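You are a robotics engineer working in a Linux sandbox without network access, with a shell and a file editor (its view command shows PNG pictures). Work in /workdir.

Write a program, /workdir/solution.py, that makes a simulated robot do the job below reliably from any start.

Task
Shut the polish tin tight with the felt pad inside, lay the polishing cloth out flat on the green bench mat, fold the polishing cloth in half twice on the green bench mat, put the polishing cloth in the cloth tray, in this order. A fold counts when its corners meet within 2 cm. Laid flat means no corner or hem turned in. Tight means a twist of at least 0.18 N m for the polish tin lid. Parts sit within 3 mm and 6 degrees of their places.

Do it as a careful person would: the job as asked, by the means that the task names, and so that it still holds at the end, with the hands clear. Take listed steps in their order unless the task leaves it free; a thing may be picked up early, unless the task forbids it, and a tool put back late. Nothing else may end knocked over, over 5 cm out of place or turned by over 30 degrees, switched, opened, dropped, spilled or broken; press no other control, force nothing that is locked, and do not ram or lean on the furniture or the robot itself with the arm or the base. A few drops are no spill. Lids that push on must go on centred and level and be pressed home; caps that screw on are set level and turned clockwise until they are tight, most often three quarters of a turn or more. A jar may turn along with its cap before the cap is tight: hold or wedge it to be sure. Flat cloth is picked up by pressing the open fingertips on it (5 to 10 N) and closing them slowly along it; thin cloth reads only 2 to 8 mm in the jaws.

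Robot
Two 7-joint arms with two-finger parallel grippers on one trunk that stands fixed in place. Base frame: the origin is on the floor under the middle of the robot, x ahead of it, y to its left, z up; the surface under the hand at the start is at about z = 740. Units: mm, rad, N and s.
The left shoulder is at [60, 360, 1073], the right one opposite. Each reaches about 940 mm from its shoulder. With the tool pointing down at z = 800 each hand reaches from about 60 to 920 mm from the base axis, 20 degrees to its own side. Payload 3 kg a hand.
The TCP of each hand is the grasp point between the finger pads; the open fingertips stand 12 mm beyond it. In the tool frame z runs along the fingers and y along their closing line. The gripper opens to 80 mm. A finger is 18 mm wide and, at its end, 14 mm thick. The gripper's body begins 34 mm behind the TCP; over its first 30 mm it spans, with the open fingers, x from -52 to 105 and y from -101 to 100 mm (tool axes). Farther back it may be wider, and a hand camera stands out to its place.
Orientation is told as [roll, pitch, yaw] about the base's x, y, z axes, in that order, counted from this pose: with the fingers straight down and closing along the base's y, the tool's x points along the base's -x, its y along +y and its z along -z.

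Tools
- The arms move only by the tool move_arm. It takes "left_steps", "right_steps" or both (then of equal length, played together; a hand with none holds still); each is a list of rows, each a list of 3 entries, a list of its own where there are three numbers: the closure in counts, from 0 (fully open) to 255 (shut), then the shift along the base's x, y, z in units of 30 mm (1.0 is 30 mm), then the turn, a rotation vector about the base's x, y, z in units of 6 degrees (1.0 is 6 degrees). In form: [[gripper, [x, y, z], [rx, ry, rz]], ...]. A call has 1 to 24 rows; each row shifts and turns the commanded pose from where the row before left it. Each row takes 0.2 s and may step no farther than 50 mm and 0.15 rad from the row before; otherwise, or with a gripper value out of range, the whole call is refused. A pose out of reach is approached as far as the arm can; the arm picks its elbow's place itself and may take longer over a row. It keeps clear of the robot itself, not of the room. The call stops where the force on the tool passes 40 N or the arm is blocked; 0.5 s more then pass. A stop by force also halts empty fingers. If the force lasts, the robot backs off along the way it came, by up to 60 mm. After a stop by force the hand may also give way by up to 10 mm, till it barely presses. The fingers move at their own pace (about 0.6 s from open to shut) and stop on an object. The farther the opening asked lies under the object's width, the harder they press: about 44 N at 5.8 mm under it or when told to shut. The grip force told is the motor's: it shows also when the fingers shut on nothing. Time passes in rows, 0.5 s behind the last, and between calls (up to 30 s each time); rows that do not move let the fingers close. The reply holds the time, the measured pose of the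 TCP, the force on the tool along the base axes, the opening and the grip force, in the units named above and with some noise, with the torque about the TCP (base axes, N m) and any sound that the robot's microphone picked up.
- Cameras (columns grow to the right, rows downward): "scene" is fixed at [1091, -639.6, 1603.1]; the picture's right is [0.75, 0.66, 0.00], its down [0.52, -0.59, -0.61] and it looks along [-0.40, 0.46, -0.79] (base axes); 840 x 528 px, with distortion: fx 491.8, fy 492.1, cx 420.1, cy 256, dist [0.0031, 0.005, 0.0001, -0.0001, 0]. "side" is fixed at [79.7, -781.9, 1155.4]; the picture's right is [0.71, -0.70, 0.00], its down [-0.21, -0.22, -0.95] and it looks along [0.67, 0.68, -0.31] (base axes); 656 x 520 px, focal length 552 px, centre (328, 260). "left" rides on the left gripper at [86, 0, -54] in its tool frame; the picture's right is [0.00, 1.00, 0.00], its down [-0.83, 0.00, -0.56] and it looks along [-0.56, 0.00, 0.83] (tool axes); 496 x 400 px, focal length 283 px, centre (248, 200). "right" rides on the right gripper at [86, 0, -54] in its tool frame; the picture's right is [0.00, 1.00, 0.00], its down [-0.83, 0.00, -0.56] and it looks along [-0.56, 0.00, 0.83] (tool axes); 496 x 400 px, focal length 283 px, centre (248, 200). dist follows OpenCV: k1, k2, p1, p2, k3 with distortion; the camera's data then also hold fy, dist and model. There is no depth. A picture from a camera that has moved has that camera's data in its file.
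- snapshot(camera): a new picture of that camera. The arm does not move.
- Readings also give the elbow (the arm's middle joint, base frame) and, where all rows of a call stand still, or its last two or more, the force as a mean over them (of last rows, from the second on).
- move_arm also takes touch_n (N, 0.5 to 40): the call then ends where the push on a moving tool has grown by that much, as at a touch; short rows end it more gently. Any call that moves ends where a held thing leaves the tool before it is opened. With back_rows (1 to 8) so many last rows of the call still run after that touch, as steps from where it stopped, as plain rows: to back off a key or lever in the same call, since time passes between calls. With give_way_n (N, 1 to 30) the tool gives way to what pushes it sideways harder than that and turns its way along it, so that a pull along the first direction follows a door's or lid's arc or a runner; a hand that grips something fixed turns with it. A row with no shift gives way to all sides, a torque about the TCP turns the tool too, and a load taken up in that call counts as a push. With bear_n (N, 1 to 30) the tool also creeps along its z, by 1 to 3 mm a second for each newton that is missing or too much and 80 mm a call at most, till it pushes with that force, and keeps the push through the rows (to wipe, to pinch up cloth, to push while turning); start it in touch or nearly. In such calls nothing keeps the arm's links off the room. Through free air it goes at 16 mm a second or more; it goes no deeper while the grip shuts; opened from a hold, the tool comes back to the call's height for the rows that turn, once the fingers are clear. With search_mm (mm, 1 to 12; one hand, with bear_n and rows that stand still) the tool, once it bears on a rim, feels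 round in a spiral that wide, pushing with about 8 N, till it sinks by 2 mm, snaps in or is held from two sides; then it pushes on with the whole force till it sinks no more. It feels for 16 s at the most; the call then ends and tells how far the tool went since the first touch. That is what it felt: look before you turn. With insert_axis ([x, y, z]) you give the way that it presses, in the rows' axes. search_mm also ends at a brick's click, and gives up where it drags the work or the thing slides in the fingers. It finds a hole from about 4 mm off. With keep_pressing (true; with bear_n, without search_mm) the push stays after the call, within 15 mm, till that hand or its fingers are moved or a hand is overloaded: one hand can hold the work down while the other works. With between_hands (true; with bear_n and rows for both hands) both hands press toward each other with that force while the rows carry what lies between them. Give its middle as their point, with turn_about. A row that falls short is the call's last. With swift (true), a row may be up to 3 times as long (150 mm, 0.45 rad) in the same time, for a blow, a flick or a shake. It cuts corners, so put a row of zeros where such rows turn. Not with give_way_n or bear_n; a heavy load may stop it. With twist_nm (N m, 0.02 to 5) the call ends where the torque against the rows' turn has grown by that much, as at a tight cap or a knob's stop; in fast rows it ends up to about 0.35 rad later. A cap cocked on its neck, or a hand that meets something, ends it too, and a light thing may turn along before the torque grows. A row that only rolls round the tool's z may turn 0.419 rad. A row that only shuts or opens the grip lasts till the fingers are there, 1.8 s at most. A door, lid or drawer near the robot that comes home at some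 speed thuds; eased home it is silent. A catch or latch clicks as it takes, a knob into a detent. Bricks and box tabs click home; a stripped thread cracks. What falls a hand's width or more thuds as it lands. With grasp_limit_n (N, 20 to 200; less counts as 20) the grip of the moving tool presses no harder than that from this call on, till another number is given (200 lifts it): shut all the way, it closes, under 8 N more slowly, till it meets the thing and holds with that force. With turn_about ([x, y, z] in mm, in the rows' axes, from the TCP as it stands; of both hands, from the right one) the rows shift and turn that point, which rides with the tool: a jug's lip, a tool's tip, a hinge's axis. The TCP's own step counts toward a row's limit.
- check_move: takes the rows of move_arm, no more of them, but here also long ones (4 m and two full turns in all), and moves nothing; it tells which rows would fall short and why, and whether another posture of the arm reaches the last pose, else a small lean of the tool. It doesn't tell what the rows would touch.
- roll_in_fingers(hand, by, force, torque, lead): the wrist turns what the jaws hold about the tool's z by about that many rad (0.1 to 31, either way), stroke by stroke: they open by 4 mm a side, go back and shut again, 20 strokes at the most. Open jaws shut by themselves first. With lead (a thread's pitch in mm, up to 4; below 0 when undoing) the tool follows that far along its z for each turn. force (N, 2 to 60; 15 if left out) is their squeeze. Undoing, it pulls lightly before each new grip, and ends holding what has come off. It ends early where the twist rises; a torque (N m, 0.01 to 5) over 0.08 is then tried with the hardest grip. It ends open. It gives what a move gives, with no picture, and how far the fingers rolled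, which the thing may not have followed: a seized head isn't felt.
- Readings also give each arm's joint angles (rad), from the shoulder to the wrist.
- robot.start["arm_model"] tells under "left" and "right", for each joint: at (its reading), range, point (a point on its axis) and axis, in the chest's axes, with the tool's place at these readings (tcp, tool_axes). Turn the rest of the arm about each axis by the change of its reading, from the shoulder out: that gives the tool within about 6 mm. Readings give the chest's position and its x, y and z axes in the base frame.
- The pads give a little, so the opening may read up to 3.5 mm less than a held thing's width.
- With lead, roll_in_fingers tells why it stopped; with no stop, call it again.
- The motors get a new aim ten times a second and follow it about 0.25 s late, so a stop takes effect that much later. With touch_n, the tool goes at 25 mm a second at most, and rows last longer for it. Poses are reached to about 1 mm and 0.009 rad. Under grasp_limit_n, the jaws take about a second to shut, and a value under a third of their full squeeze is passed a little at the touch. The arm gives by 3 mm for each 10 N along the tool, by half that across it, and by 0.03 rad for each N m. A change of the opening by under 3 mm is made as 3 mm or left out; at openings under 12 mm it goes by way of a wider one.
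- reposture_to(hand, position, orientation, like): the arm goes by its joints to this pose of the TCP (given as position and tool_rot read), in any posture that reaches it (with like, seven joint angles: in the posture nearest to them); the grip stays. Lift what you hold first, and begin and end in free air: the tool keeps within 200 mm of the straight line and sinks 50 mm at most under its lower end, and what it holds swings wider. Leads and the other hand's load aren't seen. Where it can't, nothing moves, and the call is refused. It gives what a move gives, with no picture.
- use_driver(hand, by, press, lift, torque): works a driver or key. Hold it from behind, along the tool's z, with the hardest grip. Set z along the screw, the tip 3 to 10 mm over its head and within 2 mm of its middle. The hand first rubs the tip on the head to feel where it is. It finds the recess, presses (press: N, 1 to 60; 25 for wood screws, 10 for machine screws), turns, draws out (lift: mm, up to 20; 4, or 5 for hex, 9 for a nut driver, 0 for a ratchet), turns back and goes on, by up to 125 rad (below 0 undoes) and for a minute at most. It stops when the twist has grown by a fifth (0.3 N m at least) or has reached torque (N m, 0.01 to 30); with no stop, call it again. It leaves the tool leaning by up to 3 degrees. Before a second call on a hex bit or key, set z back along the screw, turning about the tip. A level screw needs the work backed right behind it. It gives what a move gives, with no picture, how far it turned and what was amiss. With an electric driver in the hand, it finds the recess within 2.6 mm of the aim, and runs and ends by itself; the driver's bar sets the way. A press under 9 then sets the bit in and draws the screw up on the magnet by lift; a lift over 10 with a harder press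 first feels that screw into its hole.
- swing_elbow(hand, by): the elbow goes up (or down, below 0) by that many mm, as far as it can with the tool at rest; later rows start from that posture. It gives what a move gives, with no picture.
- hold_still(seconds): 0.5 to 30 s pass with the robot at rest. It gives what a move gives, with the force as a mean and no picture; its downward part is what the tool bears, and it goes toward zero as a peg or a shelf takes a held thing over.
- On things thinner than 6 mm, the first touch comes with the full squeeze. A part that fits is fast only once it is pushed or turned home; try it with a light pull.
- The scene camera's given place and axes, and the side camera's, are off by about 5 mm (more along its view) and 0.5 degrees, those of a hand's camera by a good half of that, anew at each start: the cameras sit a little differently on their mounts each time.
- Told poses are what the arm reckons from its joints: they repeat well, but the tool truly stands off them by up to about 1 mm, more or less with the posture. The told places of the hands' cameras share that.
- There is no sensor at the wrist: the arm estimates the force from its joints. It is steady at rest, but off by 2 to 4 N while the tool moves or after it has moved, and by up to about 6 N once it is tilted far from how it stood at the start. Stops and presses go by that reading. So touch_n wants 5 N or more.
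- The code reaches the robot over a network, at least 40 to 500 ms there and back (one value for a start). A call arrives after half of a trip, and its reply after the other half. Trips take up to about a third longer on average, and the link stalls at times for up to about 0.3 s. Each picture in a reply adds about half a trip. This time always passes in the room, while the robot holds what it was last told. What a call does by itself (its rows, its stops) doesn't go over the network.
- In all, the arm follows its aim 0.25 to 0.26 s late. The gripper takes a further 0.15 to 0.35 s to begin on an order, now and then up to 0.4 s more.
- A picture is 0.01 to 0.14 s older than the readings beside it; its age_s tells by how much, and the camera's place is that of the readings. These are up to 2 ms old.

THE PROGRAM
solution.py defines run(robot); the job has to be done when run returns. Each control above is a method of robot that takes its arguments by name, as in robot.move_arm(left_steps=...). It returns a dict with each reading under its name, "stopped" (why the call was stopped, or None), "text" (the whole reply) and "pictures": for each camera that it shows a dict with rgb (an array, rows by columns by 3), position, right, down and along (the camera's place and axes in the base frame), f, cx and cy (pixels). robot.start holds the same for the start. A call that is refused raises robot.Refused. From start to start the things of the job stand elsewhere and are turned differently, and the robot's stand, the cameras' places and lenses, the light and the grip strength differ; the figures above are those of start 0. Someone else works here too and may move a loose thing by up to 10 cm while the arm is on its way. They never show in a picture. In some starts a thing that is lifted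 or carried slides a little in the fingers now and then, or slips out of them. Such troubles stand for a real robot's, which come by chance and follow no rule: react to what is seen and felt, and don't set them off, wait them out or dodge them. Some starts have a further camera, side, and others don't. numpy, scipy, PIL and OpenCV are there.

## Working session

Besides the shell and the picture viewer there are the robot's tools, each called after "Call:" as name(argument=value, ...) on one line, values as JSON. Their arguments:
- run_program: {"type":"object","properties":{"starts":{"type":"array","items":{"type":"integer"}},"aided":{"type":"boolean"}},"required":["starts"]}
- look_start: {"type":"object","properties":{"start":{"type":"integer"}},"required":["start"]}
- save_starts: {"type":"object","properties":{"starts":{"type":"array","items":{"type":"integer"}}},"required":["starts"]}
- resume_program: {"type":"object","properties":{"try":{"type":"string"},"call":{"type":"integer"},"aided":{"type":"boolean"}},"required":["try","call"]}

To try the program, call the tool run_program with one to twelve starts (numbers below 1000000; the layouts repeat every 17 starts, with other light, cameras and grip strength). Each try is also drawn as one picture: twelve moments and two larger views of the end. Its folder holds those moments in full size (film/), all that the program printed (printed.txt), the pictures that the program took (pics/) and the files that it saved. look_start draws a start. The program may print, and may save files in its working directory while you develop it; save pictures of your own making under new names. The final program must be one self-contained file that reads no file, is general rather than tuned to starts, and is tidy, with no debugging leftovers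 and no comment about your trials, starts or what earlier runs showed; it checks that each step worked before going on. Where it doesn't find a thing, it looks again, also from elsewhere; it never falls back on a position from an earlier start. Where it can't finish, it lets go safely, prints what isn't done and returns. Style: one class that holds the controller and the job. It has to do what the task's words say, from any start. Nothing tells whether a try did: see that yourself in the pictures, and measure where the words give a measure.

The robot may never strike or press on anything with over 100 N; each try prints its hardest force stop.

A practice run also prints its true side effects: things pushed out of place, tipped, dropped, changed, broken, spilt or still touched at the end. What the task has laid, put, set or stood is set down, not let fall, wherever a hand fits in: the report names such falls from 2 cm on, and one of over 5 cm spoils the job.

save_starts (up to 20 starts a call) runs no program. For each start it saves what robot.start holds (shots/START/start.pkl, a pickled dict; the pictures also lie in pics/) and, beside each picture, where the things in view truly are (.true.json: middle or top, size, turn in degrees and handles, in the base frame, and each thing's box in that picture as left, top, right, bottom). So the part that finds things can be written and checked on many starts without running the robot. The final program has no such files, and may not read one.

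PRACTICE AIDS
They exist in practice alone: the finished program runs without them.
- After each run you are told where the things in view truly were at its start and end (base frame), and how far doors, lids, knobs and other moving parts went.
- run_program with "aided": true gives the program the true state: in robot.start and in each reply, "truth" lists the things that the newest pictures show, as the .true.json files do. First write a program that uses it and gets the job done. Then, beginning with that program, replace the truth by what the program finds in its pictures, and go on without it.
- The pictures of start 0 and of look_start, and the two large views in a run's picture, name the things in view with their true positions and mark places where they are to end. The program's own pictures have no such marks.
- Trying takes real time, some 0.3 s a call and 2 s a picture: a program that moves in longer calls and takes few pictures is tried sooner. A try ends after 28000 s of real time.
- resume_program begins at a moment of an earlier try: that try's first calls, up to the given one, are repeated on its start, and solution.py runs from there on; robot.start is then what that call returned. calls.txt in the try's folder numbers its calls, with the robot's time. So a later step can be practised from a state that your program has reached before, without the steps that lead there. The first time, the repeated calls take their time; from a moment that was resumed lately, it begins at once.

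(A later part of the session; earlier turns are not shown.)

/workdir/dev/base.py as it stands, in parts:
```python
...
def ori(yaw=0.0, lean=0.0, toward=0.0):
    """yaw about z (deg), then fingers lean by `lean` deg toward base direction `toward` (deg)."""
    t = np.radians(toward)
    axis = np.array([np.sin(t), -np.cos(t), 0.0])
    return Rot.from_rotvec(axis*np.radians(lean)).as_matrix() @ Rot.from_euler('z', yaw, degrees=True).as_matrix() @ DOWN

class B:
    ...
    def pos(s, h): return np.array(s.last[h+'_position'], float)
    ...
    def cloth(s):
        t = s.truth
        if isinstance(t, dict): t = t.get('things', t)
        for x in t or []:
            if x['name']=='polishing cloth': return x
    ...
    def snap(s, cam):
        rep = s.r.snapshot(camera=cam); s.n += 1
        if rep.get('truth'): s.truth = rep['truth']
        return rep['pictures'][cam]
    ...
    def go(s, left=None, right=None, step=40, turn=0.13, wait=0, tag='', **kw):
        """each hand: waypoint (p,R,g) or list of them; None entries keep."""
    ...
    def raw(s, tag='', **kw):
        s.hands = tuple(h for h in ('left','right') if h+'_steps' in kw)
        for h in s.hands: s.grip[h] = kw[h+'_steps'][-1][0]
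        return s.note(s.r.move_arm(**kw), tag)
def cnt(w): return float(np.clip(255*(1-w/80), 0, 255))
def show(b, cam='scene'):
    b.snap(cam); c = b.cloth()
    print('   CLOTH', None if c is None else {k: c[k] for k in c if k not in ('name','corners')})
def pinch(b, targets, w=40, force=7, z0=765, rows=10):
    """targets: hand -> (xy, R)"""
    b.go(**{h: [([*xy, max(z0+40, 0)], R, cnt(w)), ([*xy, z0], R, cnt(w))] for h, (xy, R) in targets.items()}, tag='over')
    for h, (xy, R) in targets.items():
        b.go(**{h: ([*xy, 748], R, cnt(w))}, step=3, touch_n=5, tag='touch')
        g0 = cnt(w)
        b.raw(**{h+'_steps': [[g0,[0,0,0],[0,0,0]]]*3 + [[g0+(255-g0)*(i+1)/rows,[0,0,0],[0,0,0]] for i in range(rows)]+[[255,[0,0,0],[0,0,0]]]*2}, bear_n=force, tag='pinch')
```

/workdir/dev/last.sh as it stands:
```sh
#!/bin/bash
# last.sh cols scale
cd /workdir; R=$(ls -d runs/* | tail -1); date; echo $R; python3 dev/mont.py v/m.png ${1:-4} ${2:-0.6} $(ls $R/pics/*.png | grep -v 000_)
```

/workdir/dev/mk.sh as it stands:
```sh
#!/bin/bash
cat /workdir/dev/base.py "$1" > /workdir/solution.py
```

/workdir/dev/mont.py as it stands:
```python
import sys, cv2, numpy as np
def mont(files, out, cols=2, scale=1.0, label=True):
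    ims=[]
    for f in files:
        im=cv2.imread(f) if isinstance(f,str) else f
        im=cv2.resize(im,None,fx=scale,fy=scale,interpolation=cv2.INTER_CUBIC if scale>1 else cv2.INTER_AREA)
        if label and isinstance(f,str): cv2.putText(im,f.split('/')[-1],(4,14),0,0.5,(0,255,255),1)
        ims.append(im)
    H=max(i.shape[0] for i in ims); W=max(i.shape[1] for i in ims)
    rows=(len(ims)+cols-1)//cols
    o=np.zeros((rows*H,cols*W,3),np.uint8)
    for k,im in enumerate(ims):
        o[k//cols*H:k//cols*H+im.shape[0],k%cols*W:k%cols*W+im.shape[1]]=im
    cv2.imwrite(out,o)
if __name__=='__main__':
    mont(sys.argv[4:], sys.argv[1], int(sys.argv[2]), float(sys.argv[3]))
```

View /workdir/v/m.png

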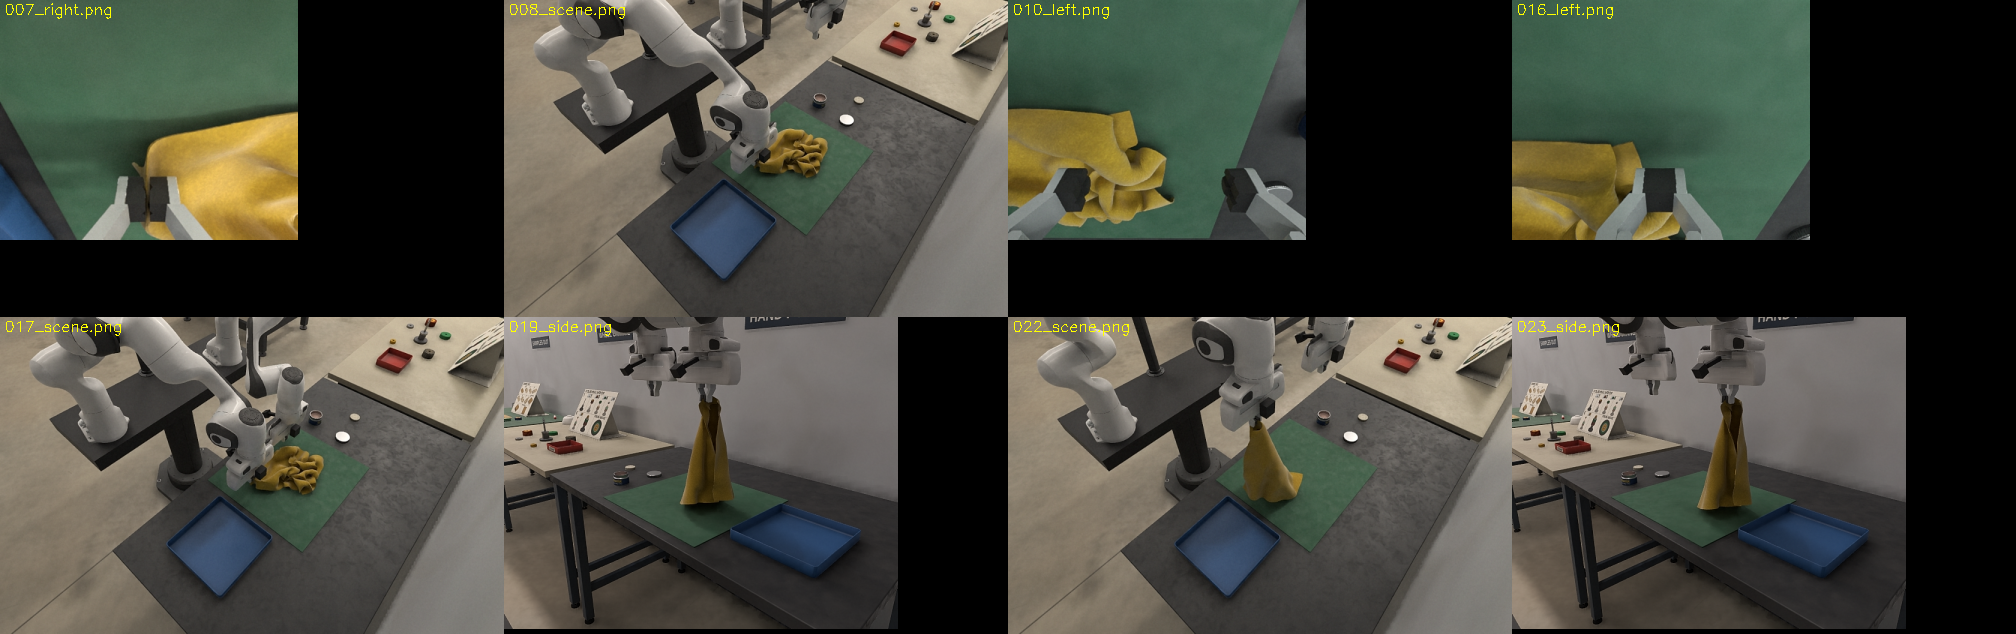

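```bash
cd /workdir/dev && cat ../runs/004_start0/calls.txt | head -8; cat > e4.py <<'EOF'
def run(robot):
    b = B(robot)
    b.go(right=([680,-230,790], None, None), left=([660,50,850], ori(), 0), step=25)
    b.snap('left'); print(b.cloth())
    A = np.array(b.cloth()['own_corners'][0])
    pinch(b, {'left': (A[:2]+[14,-26], ori())}, rows=4)
    b.go(left=([A[0],A[1],790], None, None), step=15)
    b.snap('left'); show(b)
    b.go(left=([700,60,1080], None, None), right=([700,-160,1080], None, None), step=30)
    b.snap('side')
    b.go(left=([700,110,1080], None, None), right=([700,-210,1080], None, None), step=3, touch_n=5)
    show(b); b.snap('side')
EOF
./mk.sh e4.py
```

```text
1 1.9 s move_arm
2 3.3 s move_arm
3 4.7 s move_arm
4 14.1 s move_arm
5 15.7 s move_arm
6 15.8 s snapshot
7 15.9 s snapshot
8 18.1 s move_arm
```

Call:
resume_program(try="runs/004_start0", call=5, aided=true)

```text
start 0: the program ran to its end; ended at 33 s after 13 calls; force stops 0; side effects: polish cloth is still touched; picture: runs/005_start0/film.png
truly, at the start (base frame, mm): polish tin middle [675.0, 250.0, 760.0], turned -78.0 degrees; felt pad middle [795.0, 379.0, 746.0], turned -65.0 degrees; polish tin lid middle [816.0, 239.0, 746.0], turned -101.0 degrees; polishing cloth middle [765.0, -29.0, 759.0], its own corners [[660.0, 30.0, 745.0], [696.0, -147.0, 745.0], [853.0, -97.0, 745.0], [822.0, 87.0, 745.0]], 33% lying open; green bench mat top [765.0, -50.0, 744.0], turned -90.0 degrees; cloth tray top [765.0, -415.0, 744.0], turned -90.0 degrees; cloth tray middle [765.0, -415.0, 755.0], turned -90.0 degrees
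truly, at the end (base frame, mm): polish tin middle [675.0, 250.0, 760.0], turned -78.0 degrees; felt pad middle [795.0, 379.0, 746.0], turned -65.0 degrees; polish tin lid middle [816.0, 239.0, 746.0], turned -101.0 degrees; polishing cloth middle [728.0, -186.0, 883.0], its own corners [[726.0, -248.0, 786.0], [706.0, -220.0, 1046.0], [677.0, -254.0, 808.0], [783.0, -40.0, 745.0]], 23% lying open; green bench mat top [765.0, -50.0, 744.0], turned -90.0 degrees; cloth tray top [765.0, -415.0, 744.0], turned -90.0 degrees; cloth tray middle [765.0, -415.0, 755.0], turned -90.0 degrees
[1]  t=18.7 real=6 stop=None
     l p=[659.9, 49.0, 849.5] r=[0.002, 0.0, 0.004] F=[-0.4, -0.2, 1.8] M=[-0.09, 0.0, 0.06] w=80.0 ff=0.1
     r p=[679.8, -231.0, 790.4] r=[0.002, -0.002, -0.006] F=[0.0, 1.9, 1.1] M=[-0.12, 0.12, 0.03] w=2.4 ff=44.2
{'name': 'polishing cloth', 'centre': [753.0, -68.0, 763.0], 'corners': [[646.0, 31.0, 759.0], [656.0, -229.0, 774.0], [880.0, -75.0, 767.0], [822.0, 87.0, 745.0]], 'top_z': 800.0, 'own_corners': [[631.0, -8.0, 749.0], [686.0, -241.0, 757.0], [852.0, -98.0, 745.0], [822.0, 87.0, 745.0]], 'lies_open': 0.48}
[3] over t=20.4 real=10 stop=None
     l p=[644.8, -34.2, 765.3] r=[0.0, -0.002, -0.005] F=[-0.6, -0.7, 1.5] M=[0.04, -0.14, 0.1] w=40.0 ff=0.1
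[4] touch t=21.9 real=14 stop=stopped in row 5 (left hand): the force on the tool changed by as much
     l p=[645.1, -34.2, 758.2] r=[0.0, -0.002, -0.005] F=[0.5, -0.5, 1.8] M=[0.04, 0.08, 0.03] w=40.0 ff=0.0
[5] pinch t=24.5 real=19 stop=None
     l p=[646.2, -32.9, 758.0] r=[-0.002, -0.005, 0.002] F=[-1.5, 1.6, 6.6] M=[0.07, -0.11, 0.15] w=0.0 ff=31.5
[6]  t=25.7 real=21 stop=None
     l p=[629.6, -8.1, 786.3] r=[-0.005, -0.003, 0.0] F=[0.7, -0.2, -0.3] M=[0.04, -0.15, 0.08] w=0.0 ff=31.4
   CLOTH {'centre': [753.0, -68.0, 762.0], 'top_z': 799.0, 'own_corners': [[632.0, -24.0, 747.0], [686.0, -241.0, 757.0], [852.0, -98.0, 745.0], [822.0, 87.0, 745.0]], 'lies_open': 0.48}
[9]  t=28.8 real=29 stop=None
     l p=[700.8, 59.7, 1080.4] r=[-0.002, 0.0, 0.0] F=[0.0, -1.0, -0.3] M=[0.11, 0.03, 0.0] w=0.0 ff=31.7
     r p=[699.8, -159.0, 1079.4] r=[0.002, -0.002, -0.006] F=[0.1, 1.5, 0.5] M=[-0.14, 0.2, -0.04] w=2.4 ff=43.6
[11]  t=33.1 real=37 stop=None
     l p=[700.5, 109.9, 1079.9] r=[-0.002, 0.0, 0.0] F=[-1.0, -2.5, 0.2] M=[0.25, -0.3, 0.15] w=0.0 ff=32.0
     r p=[699.8, -210.3, 1080.2] r=[0.002, -0.002, -0.006] F=[0.5, 0.8, -0.5] M=[-0.06, 0.31, -0.01] w=2.4 ff=44.4
   CLOTH {'centre': [727.0, -186.0, 883.0], 'top_z': 1083.0, 'own_corners': [[722.0, -250.0, 786.0], [706.0, -220.0, 1047.0], [676.0, -258.0, 808.0], [783.0, -40.0, 745.0]], 'lies_open': 0.24}
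```

```bash
/workdir/dev/last.sh 3 0.6
```

```text
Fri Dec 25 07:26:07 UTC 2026
runs/005_start0
```

View /workdir/v/m.png

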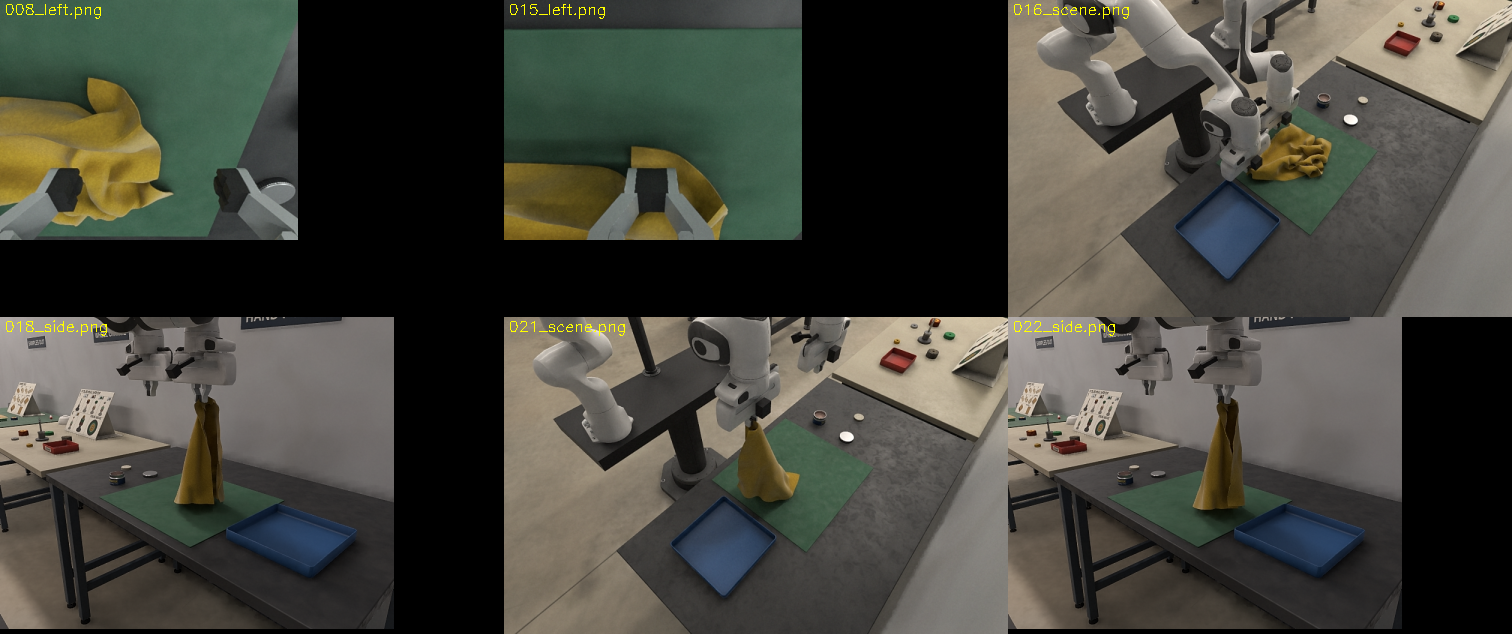

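```bash
cd /workdir/dev && cat > vis.py <<'EOF'
import cv2, json, numpy as np, sys
def load(png):
    p = json.load(open(png[:-4]+'.json'))
    p = {k:(np.array(v) if isinstance(v,list) else v) for k,v in p.items()}
    p['rgb'] = cv2.imread(png)[...,::-1].copy()
    return p
def project(p, P):
    d = np.asarray(P,float) - p['position']
    z = d@p['along']; x = d@p['right']/z; y = d@p['down']/z
    if 'dist' in p:
        k1,k2,p1,p2,k3 = p['dist']; r=x*x+y*y; s=1+k1*r+k2*r*r+k3*r**3
        x,y = x*s+2*p1*x*y+p2*(r+2*x*x), y*s+p1*(r+2*y*y)+2*p2*x*y
    u = np.stack([p['cx']+p['f']*x, p['cy']+p.get('fy',p['f'])*y],-1)
    u[z<=0] = -1e4
    return u
def top(p, z=745, x=(540,990), y=(-290,190), res=1.0, grid=True):
    X,Y = np.meshgrid(np.arange(x[1],x[0],-res), np.arange(y[1],y[0],-res), indexing='ij')
    u = project(p, np.stack([X,Y,X*0+z],-1)).astype(np.float32)
    im = cv2.remap(p['rgb'][...,::-1], u[...,0], u[...,1], cv2.INTER_CUBIC).copy()
    if grid:
        for gx in range(0,1200,50):
            for gy in range(-700,700,50):
                c=(int((y[1]-gy)/res), int((x[1]-gx)/res))
                cv2.circle(im,c,1,(255,255,255),-1)
                if gy==int(y[1]//50*50): cv2.putText(im,str(gx),(0,c[1]),0,0.35,(255,255,255),1)
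                if gx==int(x[1]//50*50): cv2.putText(im,str(gy),(c[0]-10,10),0,0.35,(255,255,255),1)
    return im
if __name__=='__main__':
    from mont import mont
    mont([top(load(f)) for f in sys.argv[2:]], '/workdir/v/t.png', int(sys.argv[1]))
EOF
python3 vis.py 3 ../runs/005_start0/pics/008_left.png ../runs/002_start0/pics/003_right.png ../runs/002_start0/pics/000_right.png; cat ../runs/005_start0/calls.txt | head -9
```

```text
1 1.9 s move_arm
2 3.3 s move_arm
3 4.7 s move_arm
4 14.1 s move_arm
5 15.7 s move_arm
6 18.7 s move_arm
7 18.8 s snapshot
8 20.4 s move_arm
9 21.9 s move_arm
```

View /workdir/v/t.png

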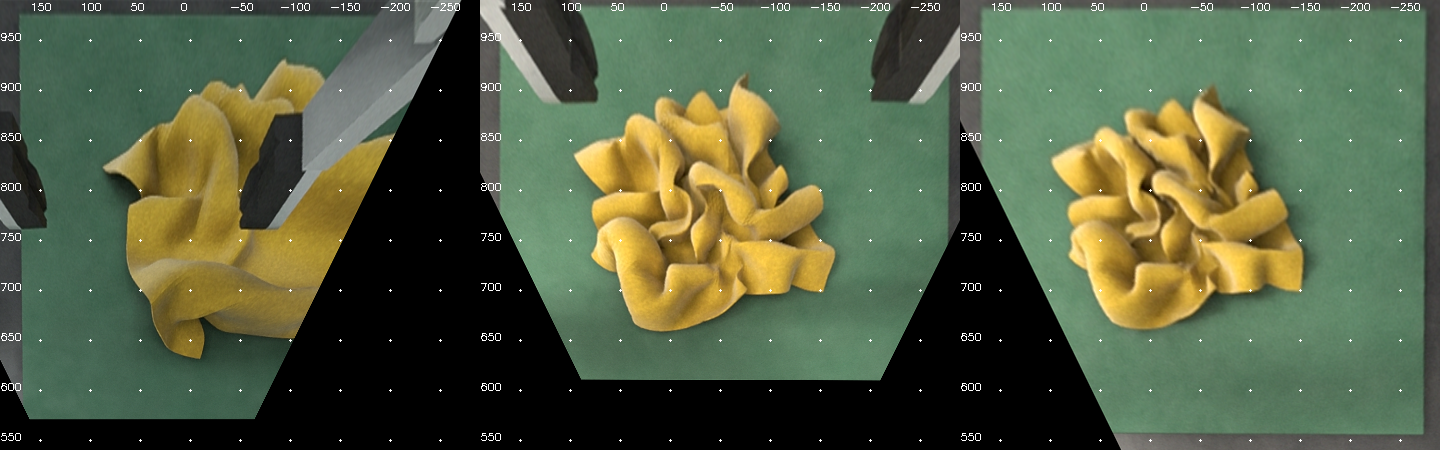

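```bash
cd /workdir/dev && cat > e5.py <<'EOF'
def run(robot):
    b = B(robot)
    pinch(b, {'left': ([657,8], ori(-65))}, rows=4, w=34)
    b.go(left=([657,20,790], None, None), step=15)
    b.snap('left'); show(b)
    if b.last['left_grip_width']<1: return
    b.go(left=([700,60,1080], ori(), None), right=([700,-160,1080], None, None), step=30)
    b.snap('side')
    b.go(left=([700,110,1080], None, None), right=([700,-210,1080], None, None), step=3, touch_n=5)
    show(b); b.snap('side')
EOF
./mk.sh e5.py
```

```text
(no output)
```

Call:
resume_program(try="runs/005_start0", call=6, aided=true)

```text
start 0: the program ran to its end; ended at 33 s after 11 calls; force stops 0; side effects: polish cloth is still touched; picture: runs/006_start0/film.png
truly, at the start (base frame, mm): polish tin middle [675.0, 250.0, 760.0], turned -78.0 degrees; felt pad middle [795.0, 379.0, 746.0], turned -65.0 degrees; polish tin lid middle [816.0, 239.0, 746.0], turned -101.0 degrees; polishing cloth middle [765.0, -29.0, 759.0], its own corners [[660.0, 30.0, 745.0], [696.0, -147.0, 745.0], [853.0, -97.0, 745.0], [822.0, 87.0, 745.0]], 33% lying open; green bench mat top [765.0, -50.0, 744.0], turned -90.0 degrees; cloth tray top [765.0, -415.0, 744.0], turned -90.0 degrees; cloth tray middle [765.0, -415.0, 755.0], turned -90.0 degrees
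truly, at the end (base frame, mm): polish tin middle [675.0, 250.0, 760.0], turned -78.0 degrees; felt pad middle [795.0, 379.0, 746.0], turned -65.0 degrees; polish tin lid middle [816.0, 239.0, 746.0], turned -101.0 degrees; polishing cloth middle [728.0, -30.0, 969.0], its own corners [[714.0, 51.0, 1060.0], [706.0, -180.0, 1047.0], [741.0, -160.0, 794.0], [705.0, 103.0, 825.0]], 18% lying open; green bench mat top [765.0, -50.0, 744.0], turned -90.0 degrees; cloth tray top [765.0, -415.0, 744.0], turned -90.0 degrees; cloth tray middle [765.0, -415.0, 755.0], turned -90.0 degrees
[1] over t=21.4 real=4 stop=None
     l p=[657.5, 8.0, 765.3] r=[-0.004, 0.003, -1.138] F=[0.2, -1.0, 1.6] M=[0.04, -0.08, 0.03] w=34.4 ff=0.2
[2] touch t=22.9 real=7 stop=stopped in row 5 (left hand): the force on the tool changed by as much
     l p=[657.7, 7.9, 758.4] r=[-0.002, 0.004, -1.136] F=[0.7, -0.7, 2.4] M=[0.03, -0.02, 0.08] w=34.4 ff=0.1
[3] pinch t=26.5 real=13 stop=None
     l p=[657.8, 7.1, 758.1] r=[0.004, -0.007, -1.14] F=[0.0, -0.5, 6.6] M=[-0.05, 0.09, 0.11] w=2.5 ff=44.2
[4]  t=27.7 real=16 stop=None
     l p=[656.4, 19.8, 787.2] r=[0.002, -0.002, -1.139] F=[-0.9, -6.0, -0.1] M=[0.06, -0.22, 0.03] w=2.5 ff=43.7
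   CLOTH {'centre': [751.0, -65.0, 766.0], 'top_z': 805.0, 'own_corners': [[647.0, -2.0, 766.0], [686.0, -238.0, 757.0], [852.0, -98.0, 745.0], [822.0, 87.0, 745.0]], 'lies_open': 0.47}
[7]  t=30.6 real=25 stop=None
     l p=[700.5, 60.7, 1079.0] r=[0.0, 0.0, 0.002] F=[0.8, -0.8, 0.4] M=[0.07, 0.07, -0.03] w=2.5 ff=44.0
     r p=[700.0, -163.0, 1079.5] r=[0.002, -0.002, -0.005] F=[0.9, 0.6, 0.8] M=[-0.08, 0.11, 0.02] w=2.4 ff=43.6
[9]  t=32.4 real=30 stop=stopped in row 5 (left hand): the force on the tool changed by as much
     l p=[699.5, 68.1, 1080.1] r=[0.0, -0.002, -0.004] F=[-0.3, -4.4, 0.3] M=[0.18, -0.14, -0.03] w=2.5 ff=43.9
     r p=[699.0, -169.4, 1080.2] r=[0.004, -0.003, -0.004] F=[1.0, 3.8, 1.8] M=[0.01, 0.28, -0.01] w=2.4 ff=44.2
   CLOTH {'centre': [727.0, -29.0, 969.0], 'top_z': 1096.0, 'own_corners': [[714.0, 51.0, 1060.0], [706.0, -180.0, 1047.0], [736.0, -160.0, 794.0], [713.0, 110.0, 825.0]], 'lies_open': 0.18}
```

```bash
/workdir/dev/last.sh 3 0.6; cat $(ls -d /workdir/runs/* | tail -1)/calls.txt | tail
```

```text
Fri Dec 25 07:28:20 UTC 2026
runs/006_start0
8 22.9 s move_arm
9 26.5 s move_arm
10 27.7 s move_arm
11 27.8 s snapshot
12 27.9 s snapshot
13 30.6 s move_arm
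14 30.7 s snapshot
15 32.4 s move_arm
16 32.5 s snapshot
17 32.6 s snapshot
```

View /workdir/v/m.png

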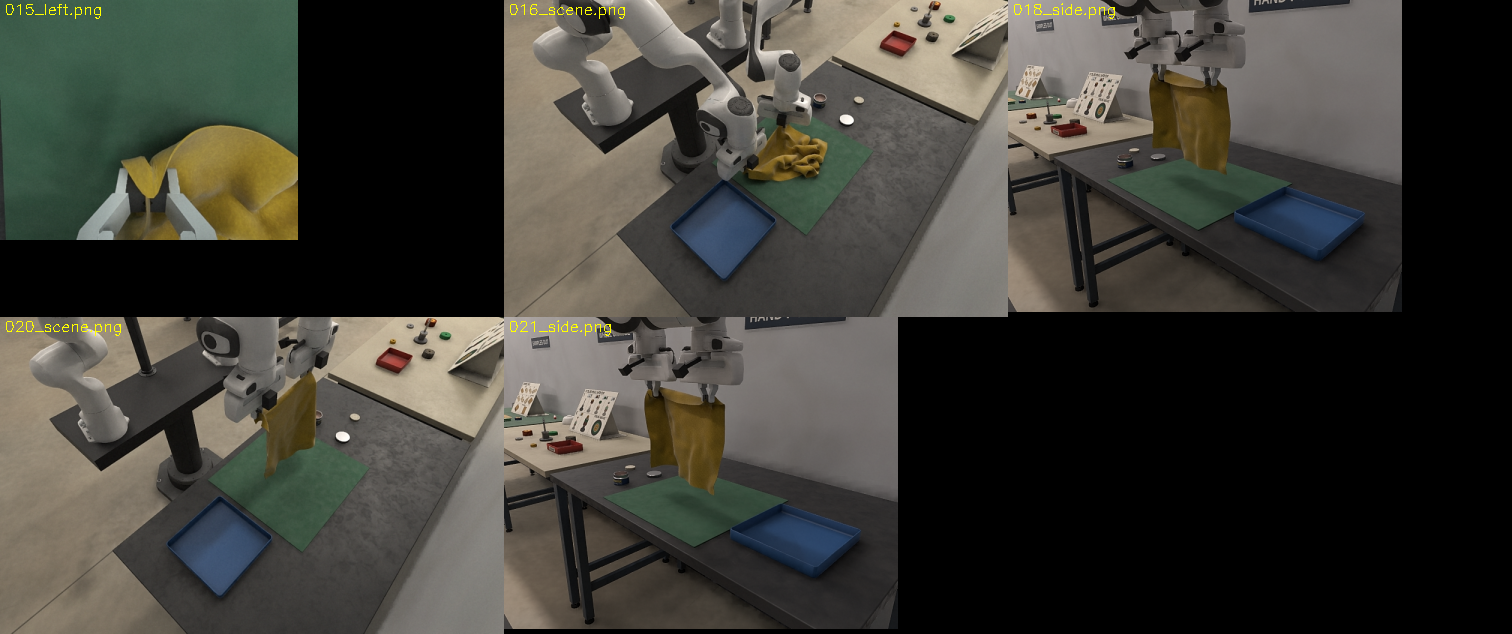

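```bash
cd /workdir/dev && cat >> base.py <<'EOF'
def reach(h, p, R):
    z = R[:,2]; d = np.array(p,float) - 207*z - np.array([60, 360 if h=='left' else -360, 1073])
    a = d@z; r = np.linalg.norm(d-a*z)
    return np.hypot(a, r-88)
EOF
cat > e6.py <<'EOF'
def run(robot):
    b = B(robot)
    yl, yr = -50+117, -50-117
    def both(x, z, lean): return dict(left=([x,yl,z], ori(0,lean), None), right=([x,yr,z], ori(0,lean), None))
    b.go(**both(880,1075,38), step=25, wait=5)
    show(b,'side')
    W = [both(880,1045,38), both(850,1010,34), both(740,900,18), both(640,800,4), both(595,768,0), both(590,762,0)]
    b.go(left=[w['left'] for w in W[:3]], right=[w['right'] for w in W[:3]], step=20)
    show(b,'side')
    b.go(left=[w['left'] for w in W[3:]], right=[w['right'] for w in W[3:]], step=20)
    show(b,'side')
    b.go(left=(None,None,cnt(40)), right=(None,None,cnt(40)), wait=2)
    b.go(left=([590,yl+10,850],None,None), right=([590,yr-10,850],None,None))
    b.go(left=([600,300,1000],None,0), right=([700,-50,1050],ori(0,-10),0))
    show(b,'right'); b.snap('scene')
EOF
./mk.sh e6.py
```

```text
(no output)
```

Call:
resume_program(try="runs/006_start0", call=15, aided=true)

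```text
start 0: the program ran to its end; ended at 52 s after 11 calls; force stops 0; side effects: none; picture: runs/007_start0/film.png
truly, at the start (base frame, mm): polish tin middle [675.0, 250.0, 760.0], turned -78.0 degrees; felt pad middle [795.0, 379.0, 746.0], turned -65.0 degrees; polish tin lid middle [816.0, 239.0, 746.0], turned -101.0 degrees; polishing cloth middle [765.0, -29.0, 759.0], its own corners [[660.0, 30.0, 745.0], [696.0, -147.0, 745.0], [853.0, -97.0, 745.0], [822.0, 87.0, 745.0]], 33% lying open; green bench mat top [765.0, -50.0, 744.0], turned -90.0 degrees; cloth tray top [765.0, -415.0, 744.0], turned -90.0 degrees; cloth tray middle [765.0, -415.0, 755.0], turned -90.0 degrees
truly, at the end (base frame, mm): polish tin middle [675.0, 250.0, 760.0], turned -78.0 degrees; felt pad middle [795.0, 379.0, 746.0], turned -65.0 degrees; polish tin lid middle [816.0, 239.0, 746.0], turned -101.0 degrees; polishing cloth middle [707.0, -25.0, 752.0], its own corners [[564.0, 37.0, 751.0], [596.0, -186.0, 745.0], [877.0, -139.0, 745.0], [820.0, 140.0, 745.0]], 76% lying open; green bench mat top [765.0, -50.0, 744.0], turned -90.0 degrees; cloth tray top [765.0, -415.0, 744.0], turned -90.0 degrees
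[1]  t=35.6 real=9 stop=None
     l p=[881.5, 67.4, 1075.2] r=[-0.005, -0.658, 0.007] F=[0.1, -0.5, -0.9] M=[-0.13, -0.09, -0.06] w=2.5 ff=44.2
     r p=[880.3, -167.6, 1074.6] r=[0.0, -0.66, -0.003] F=[-1.4, 2.9, -0.1] M=[-0.2, 0.07, -0.12] w=2.4 ff=43.3
   CLOTH {'centre': [913.0, -26.0, 980.0], 'top_z': 1096.0, 'own_corners': [[904.0, 51.0, 1069.0], [905.0, -179.0, 1052.0], [912.0, -150.0, 804.0], [918.0, 107.0, 846.0]], 'lies_open': 0.17}
[3]  t=38.9 real=20 stop=None
     l p=[739.2, 66.9, 899.3] r=[0.0, -0.314, -0.002] F=[-0.4, -1.7, 0.6] M=[0.07, -0.05, 0.13] w=2.5 ff=44.4
     r p=[740.0, -167.5, 899.1] r=[0.004, -0.318, 0.004] F=[0.9, 2.1, 0.8] M=[0.01, 0.21, -0.03] w=2.4 ff=44.5
   CLOTH {'centre': [787.0, -29.0, 817.0], 'top_z': 918.0, 'own_corners': [[759.0, 51.0, 884.0], [756.0, -179.0, 870.0], [877.0, -140.0, 746.0], [868.0, 121.0, 745.0]], 'lies_open': 0.37}
[5]  t=42.1 real=30 stop=None
     l p=[590.3, 67.2, 763.1] r=[0.0, -0.002, -0.002] F=[0.8, -0.4, 3.0] M=[-0.02, -0.2, -0.03] w=2.5 ff=44.2
     r p=[589.8, -166.4, 762.1] r=[-0.007, -0.002, 0.002] F=[2.0, 4.4, 2.1] M=[-0.15, 0.25, 0.08] w=2.4 ff=43.9
   CLOTH {'centre': [708.0, -26.0, 752.0], 'top_z': 779.0, 'own_corners': [[604.0, 51.0, 745.0], [601.0, -186.0, 745.0], [877.0, -139.0, 745.0], [821.0, 140.0, 745.0]], 'lies_open': 0.74}
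[7]  t=48.3 real=44 stop=None
     l p=[590.2, 67.7, 762.0] r=[0.0, -0.002, -0.002] F=[0.9, -1.5, 1.6] M=[0.13, -0.1, 0.09] w=40.4 ff=0.2
     r p=[589.9, -166.6, 762.2] r=[0.0, 0.005, 0.0] F=[1.2, 2.3, 1.6] M=[-0.03, 0.21, 0.03] w=40.4 ff=0.2
[8]  t=49.4 real=48 stop=None
     l p=[589.4, 77.3, 849.4] r=[0.0, -0.002, -0.002] F=[-0.1, -0.6, -0.3] M=[0.01, -0.18, 0.1] w=40.4 ff=0.1
     r p=[589.9, -177.4, 849.6] r=[0.0, 0.004, 0.002] F=[0.3, 1.3, -0.2] M=[0.0, 0.13, 0.08] w=40.4 ff=0.1
[9]  t=51.6 real=49 stop=None
     l p=[599.9, 299.9, 1000.8] r=[-0.002, -0.003, -0.002] F=[0.0, 0.3, 1.5] M=[-0.06, -0.14, -0.03] w=80.0 ff=0.1
     r p=[700.4, -48.3, 1049.9] r=[-0.007, 0.174, -0.005] F=[0.7, -0.2, 0.0] M=[0.12, 0.04, 0.08] w=80.0 ff=0.0
   CLOTH {'centre': [707.0, -25.0, 752.0], 'top_z': 785.0, 'own_corners': [[564.0, 37.0, 751.0], [596.0, -186.0, 745.0], [877.0, -139.0, 745.0], [820.0, 140.0, 745.0]], 'lies_open': 0.76}
```

```bash
/workdir/dev/last.sh 3 0.7; cat $(ls -d /workdir/runs/* | tail -1)/calls.txt | tail -3
```

```text
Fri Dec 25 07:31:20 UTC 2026
runs/007_start0
24 51.6 s move_arm
25 51.6 s snapshot
26 51.8 s snapshot
```

View /workdir/v/m.png

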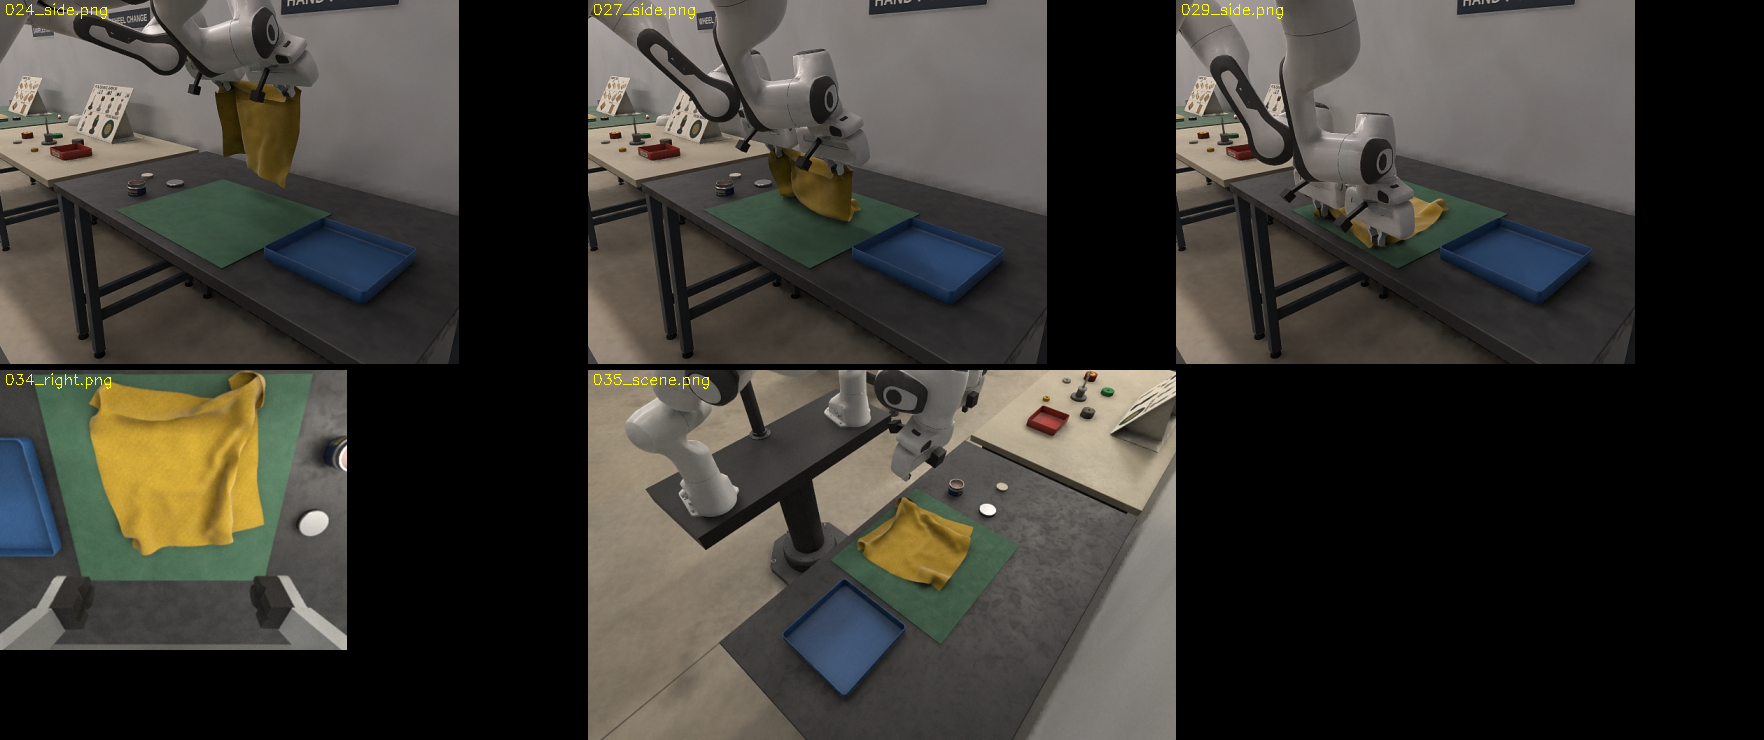

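```bash
cd /workdir/dev && python3 -c "
from vis import *
cv2.imwrite('/workdir/v/t.png', top(load('../runs/007_start0/pics/034_right.png'),res=0.6))"
```

```text
(no output)
```

View /workdir/v/t.png

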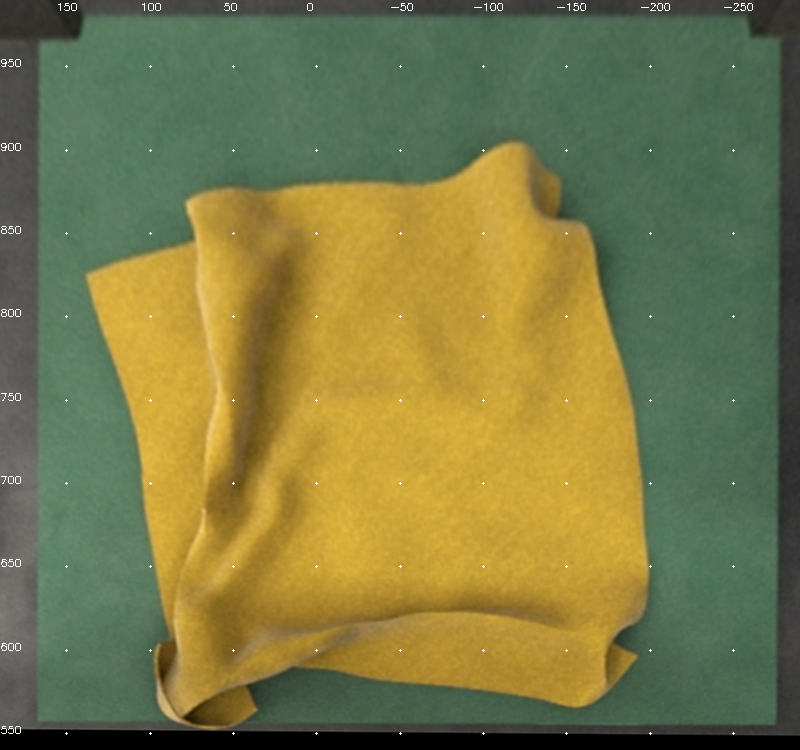

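```bash
cd /workdir/dev && cat >> base.py <<'EOF'
def lean_for(h, p, yaw=0, lim=708):
    for a in range(0, 31):
        if reach(h, p, ori(yaw, a)) <= lim: return a
    return 30
def overview(b):
    b.go(left=([620,330,950],ori(),None), right=([690,-50,1040],ori(0,-10),None), step=45)
    show(b,'right')
def drag(b, moves, depth=1.5):
    """moves: hand -> (xy0, xy1)"""
    R = {h: ori(0, max(lean_for(h,[*m[0],758]), lean_for(h,[*m[1],758]))) for h, m in moves.items()}
    off = {h: -R[h][:2,2]*14 for h in moves}
    b.go(**{h: [([*(m[0]+off[h]),830],R[h],255), ([*(m[0]+off[h]),768],R[h],255)] for h,m in moves.items()}, step=45)
    for h, m in moves.items():
        b.go(**{h: ([*(m[0]+off[h]),748],R[h],255)}, step=3, touch_n=5, tag='touch')
    b.go(**{h: ([*(m[1]+off[h]), b.pos(h)[2]-depth],R[h],255) for h,m in moves.items()}, step=6, tag='drag')
    b.go(**{h: (b.pos(h)+[0,0,70],None,None) for h in moves})
EOF
cat > e7.py <<'EOF'
def run(robot):
    b = B(robot)
    drag(b, {'left': ([815,124],[865,135]), 'right': ([598,-174],[585,-165])})
    overview(b)
    drag(b, {'left': ([570,42],[580,125]), 'right': ([872,-130],[868,-158])})
    overview(b)
EOF
./mk.sh e7.py
cat > tops.sh <<'EOF'
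#!/bin/bash
cd /workdir/dev; R=$(ls -d ../runs/* | tail -1); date; echo $R; tail -1 $R/calls.txt; python3 vis.py ${1:-3} $(ls $R/pics/*_right.png | grep -v 000_)
EOF
chmod +x tops.sh
```

```text
(no output)
```

Call:
resume_program(try="runs/007_start0", call=24, aided=true)

```text
start 0: the program ran to its end; ended at 77 s after 14 calls; force stops 0; side effects: none; picture: runs/008_start0/film.png
truly, at the start (base frame, mm): polish tin middle [675.0, 250.0, 760.0], turned -78.0 degrees; felt pad middle [795.0, 379.0, 746.0], turned -65.0 degrees; polish tin lid middle [816.0, 239.0, 746.0], turned -101.0 degrees; polishing cloth middle [765.0, -29.0, 759.0], its own corners [[660.0, 30.0, 745.0], [696.0, -147.0, 745.0], [853.0, -97.0, 745.0], [822.0, 87.0, 745.0]], 33% lying open; green bench mat top [765.0, -50.0, 744.0], turned -90.0 degrees; cloth tray top [765.0, -415.0, 744.0], turned -90.0 degrees; cloth tray middle [765.0, -415.0, 755.0], turned -90.0 degrees
truly, at the end (base frame, mm): polish tin middle [675.0, 250.0, 760.0], turned -78.0 degrees; felt pad middle [795.0, 379.0, 746.0], turned -65.0 degrees; polish tin lid middle [816.0, 239.0, 746.0], turned -101.0 degrees; polishing cloth middle [708.0, -8.0, 751.0], its own corners [[566.0, 118.0, 745.0], [557.0, -150.0, 746.0], [871.0, -173.0, 749.0], [827.0, 141.0, 745.0]], 76% lying open; green bench mat top [765.0, -50.0, 744.0], turned -90.0 degrees; cloth tray top [765.0, -415.0, 744.0], turned -90.0 degrees
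[860.8, 135.9, 758.9] r=[0.0, -0.299, 0.0] F=[-0.3, -1.5, 0.9] M=[0.08, -0.16, 0.13] w=0.0 ff=33.1
     r p=[586.5, -165.6, 758.4] r=[-0.003, 0.002, 0.002] F=[0.2, -1.4, 6.7] M=[-0.09, -0.14, 0.11] w=0.0 ff=33.8
[5]  t=61.1 real=15 stop=None
     l p=[860.8, 135.8, 828.9] r=[0.0, -0.3, 0.0] F=[-0.6, -0.2, 0.2] M=[0.05, -0.11, 0.14] w=0.0 ff=34.0
     r p=[584.7, -164.5, 826.4] r=[-0.003, 0.003, 0.004] F=[0.3, 1.1, 0.0] M=[-0.04, 0.2, 0.02] w=0.0 ff=34.1
[6]  t=63.6 real=16 stop=None
     l p=[619.3, 329.7, 948.7] r=[0.003, 0.002, 0.002] F=[0.7, -0.3, 0.8] M=[0.06, 0.0, 0.03] w=0.0 ff=34.5
     r p=[690.6, -50.3, 1040.5] r=[0.002, 0.171, 0.004] F=[-0.8, 0.6, -0.4] M=[-0.03, 0.06, 0.11] w=0.0 ff=34.1
   CLOTH {'centre': [707.0, -24.0, 752.0], 'top_z': 786.0, 'own_corners': [[564.0, 38.0, 751.0], [579.0, -179.0, 745.0], [877.0, -139.0, 746.0], [827.0, 141.0, 745.0]], 'lies_open': 0.76}
[8]  t=66.3 real=19 stop=None
     l p=[569.7, 41.4, 770.0] r=[0.0, 0.002, 0.001] F=[0.1, -0.7, 3.1] M=[0.02, -0.01, 0.07] w=0.0 ff=34.1
     r p=[866.1, -130.1, 768.9] r=[0.003, -0.363, -0.002] F=[1.8, 1.9, 2.4] M=[-0.19, 0.32, -0.14] w=0.0 ff=34.1
[9] touch t=68.2 real=23 stop=stopped in row 7 (left hand): the force on the tool changed by as much
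     l p=[570.6, 42.1, 758.2] r=[0.0, 0.002, 0.001] F=[0.6, -0.7, 2.2] M=[0.05, 0.03, 0.14] w=0.0 ff=34.3
[10] touch t=69.8 real=26 stop=stopped in row 5 (right hand): the force on the tool changed by as muc
     r p=[866.7, -130.3, 761.4] r=[0.003, -0.363, -0.002] F=[0.1, 1.4, 1.2] M=[-0.15, 0.06, 0.03] w=0.0 ff=34.7
[11] drag t=73.2 real=33 stop=None
     l p=[580.5, 123.8, 758.1] r=[0.0, 0.0, 0.0] F=[0.5, -4.3, 3.6] M=[0.15, -0.15, -0.02] w=0.0 ff=33.5
     r p=[862.3, -157.3, 760.8] r=[0.0, -0.372, 0.0] F=[0.0, 5.0, 5.1] M=[-0.04, 0.21, -0.16] w=0.0 ff=34.4
[12]  t=74.3 real=36 stop=None
     l p=[580.0, 124.4, 826.9] r=[0.0, 0.0, 0.001] F=[0.6, 0.1, 0.3] M=[-0.03, -0.05, 0.05] w=0.0 ff=33.6
     r p=[861.7, -158.6, 828.8] r=[-0.004, -0.369, 0.0] F=[0.0, -0.1, 2.1] M=[-0.06, 0.23, -0.16] w=0.0 ff=34.4
[13]  t=77.0 real=37 stop=None
     l p=[620.3, 329.6, 949.4] r=[0.0, 0.002, 0.001] F=[0.8, 0.3, 1.9] M=[-0.08, 0.1, 0.09] w=0.0 ff=34.2
     r p=[690.6, -50.1, 1040.6] r=[0.0, 0.173, 0.004] F=[-1.4, 0.5, -0.4] M=[-0.04, -0.07, 0.09] w=0.0 ff=34.1
   CLOTH {'centre': [708.0, -8.0, 751.0], 'top_z': 774.0, 'own_corners': [[566.0, 118.0, 745.0], [557.0, -150.0, 746.0], [871.0, -173.0, 749.0], [827.0, 141.0, 745.0]], 'lies_open': 0.76}
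```

```bash
/workdir/dev/tops.sh
```

```text
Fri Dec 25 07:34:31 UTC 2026
../runs/008_start0
38 77.1 s snapshot
```

View /workdir/v/t.png

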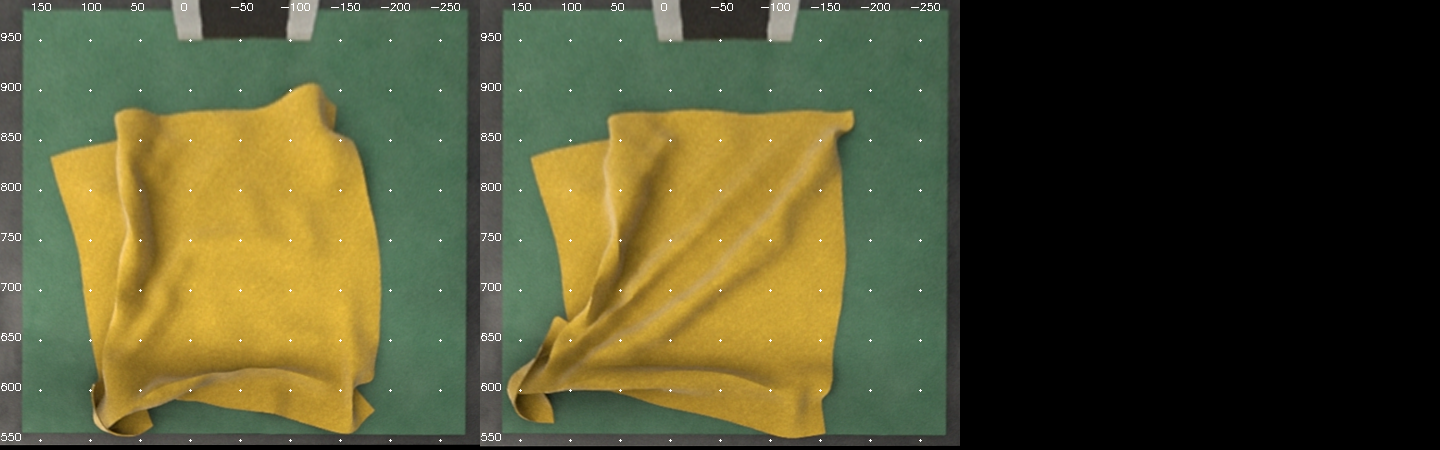

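```bash
cd /workdir/dev && cat >> base.py <<'EOF'
Z = [0,0,0]
def pinch2(b, T, w=26, force=6, rows=3):
    """T: hand -> (tip xy, yaw)"""
    P = {}
    for h,(xy,yaw) in T.items():
        R = ori(yaw, lean_for(h,[*xy,758],yaw)); P[h] = (np.array(xy,float)-R[:2,2]*13, R)
    g0 = cnt(w)
    b.go(**{h: [([*p,830],R,g0), ([*p,767],R,g0)] for h,(p,R) in P.items()}, step=45, tag='over')
    for h,(p,R) in P.items():
        b.go(**{h: ([*p,748],R,g0)}, step=3, touch_n=5, tag='touch')
        b.raw(**{h+'_steps': [[g0,Z,Z]]*3 + [[g0+(255-g0)*(i+1)/rows,Z,Z] for i in range(rows)]}, bear_n=force, tag='pinch')
    b.go(**{h: (b.pos(h)+[0,0,20],None,255) for h in P}, step=10, tag='lift')
    return all(b.last[h+'_grip_width']>1 for h in P)
EOF
cat > e8.py <<'EOF'
def run(robot):
    b = B(robot)
    ok = pinch2(b, {'left': ([821,117],16), 'right': ([860,-152],0)})
    b.snap('left'); b.snap('right')
    if not ok: return
    def both(x, z, lean, half, yc=-20): return dict(left=([x,yc+half,z], ori(0,lean), None), right=([x,yc-half,z], ori(0,lean), None))
    def path(W, **kw): b.go(left=[w['left'] for w in W], right=[w['right'] for w in W], **kw)
    path([both(760,900,10,122), both(640,1080,0,122)], step=30)
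    path([both(640,1080,0,145)], step=3, touch_n=5)
    half = (b.pos('left')[1]-b.pos('right')[1])/2-1
    show(b,'side')
    path([both(570,1080,0,half), both(570,1045,0,half), both(590,1010,0,half), both(700,900,0,half)], step=20)
    show(b,'side')
    path([both(800,810,12,half), both(848,772,17,half), both(858,764,18,half)], step=20)
    show(b,'side')
    for h in ('left','right'):
        b.go(**{h: (b.pos(h)-[0,0,15],None,None)}, step=3, touch_n=5)
    b.go(left=(None,None,cnt(30)), right=(None,None,cnt(30)), wait=1)
    b.go(left=(b.pos('left')+[0,0,70],None,None), right=(b.pos('right')+[0,0,70],None,None))
    overview(b)
EOF
./mk.sh e8.py
```

```text
(no output)
```

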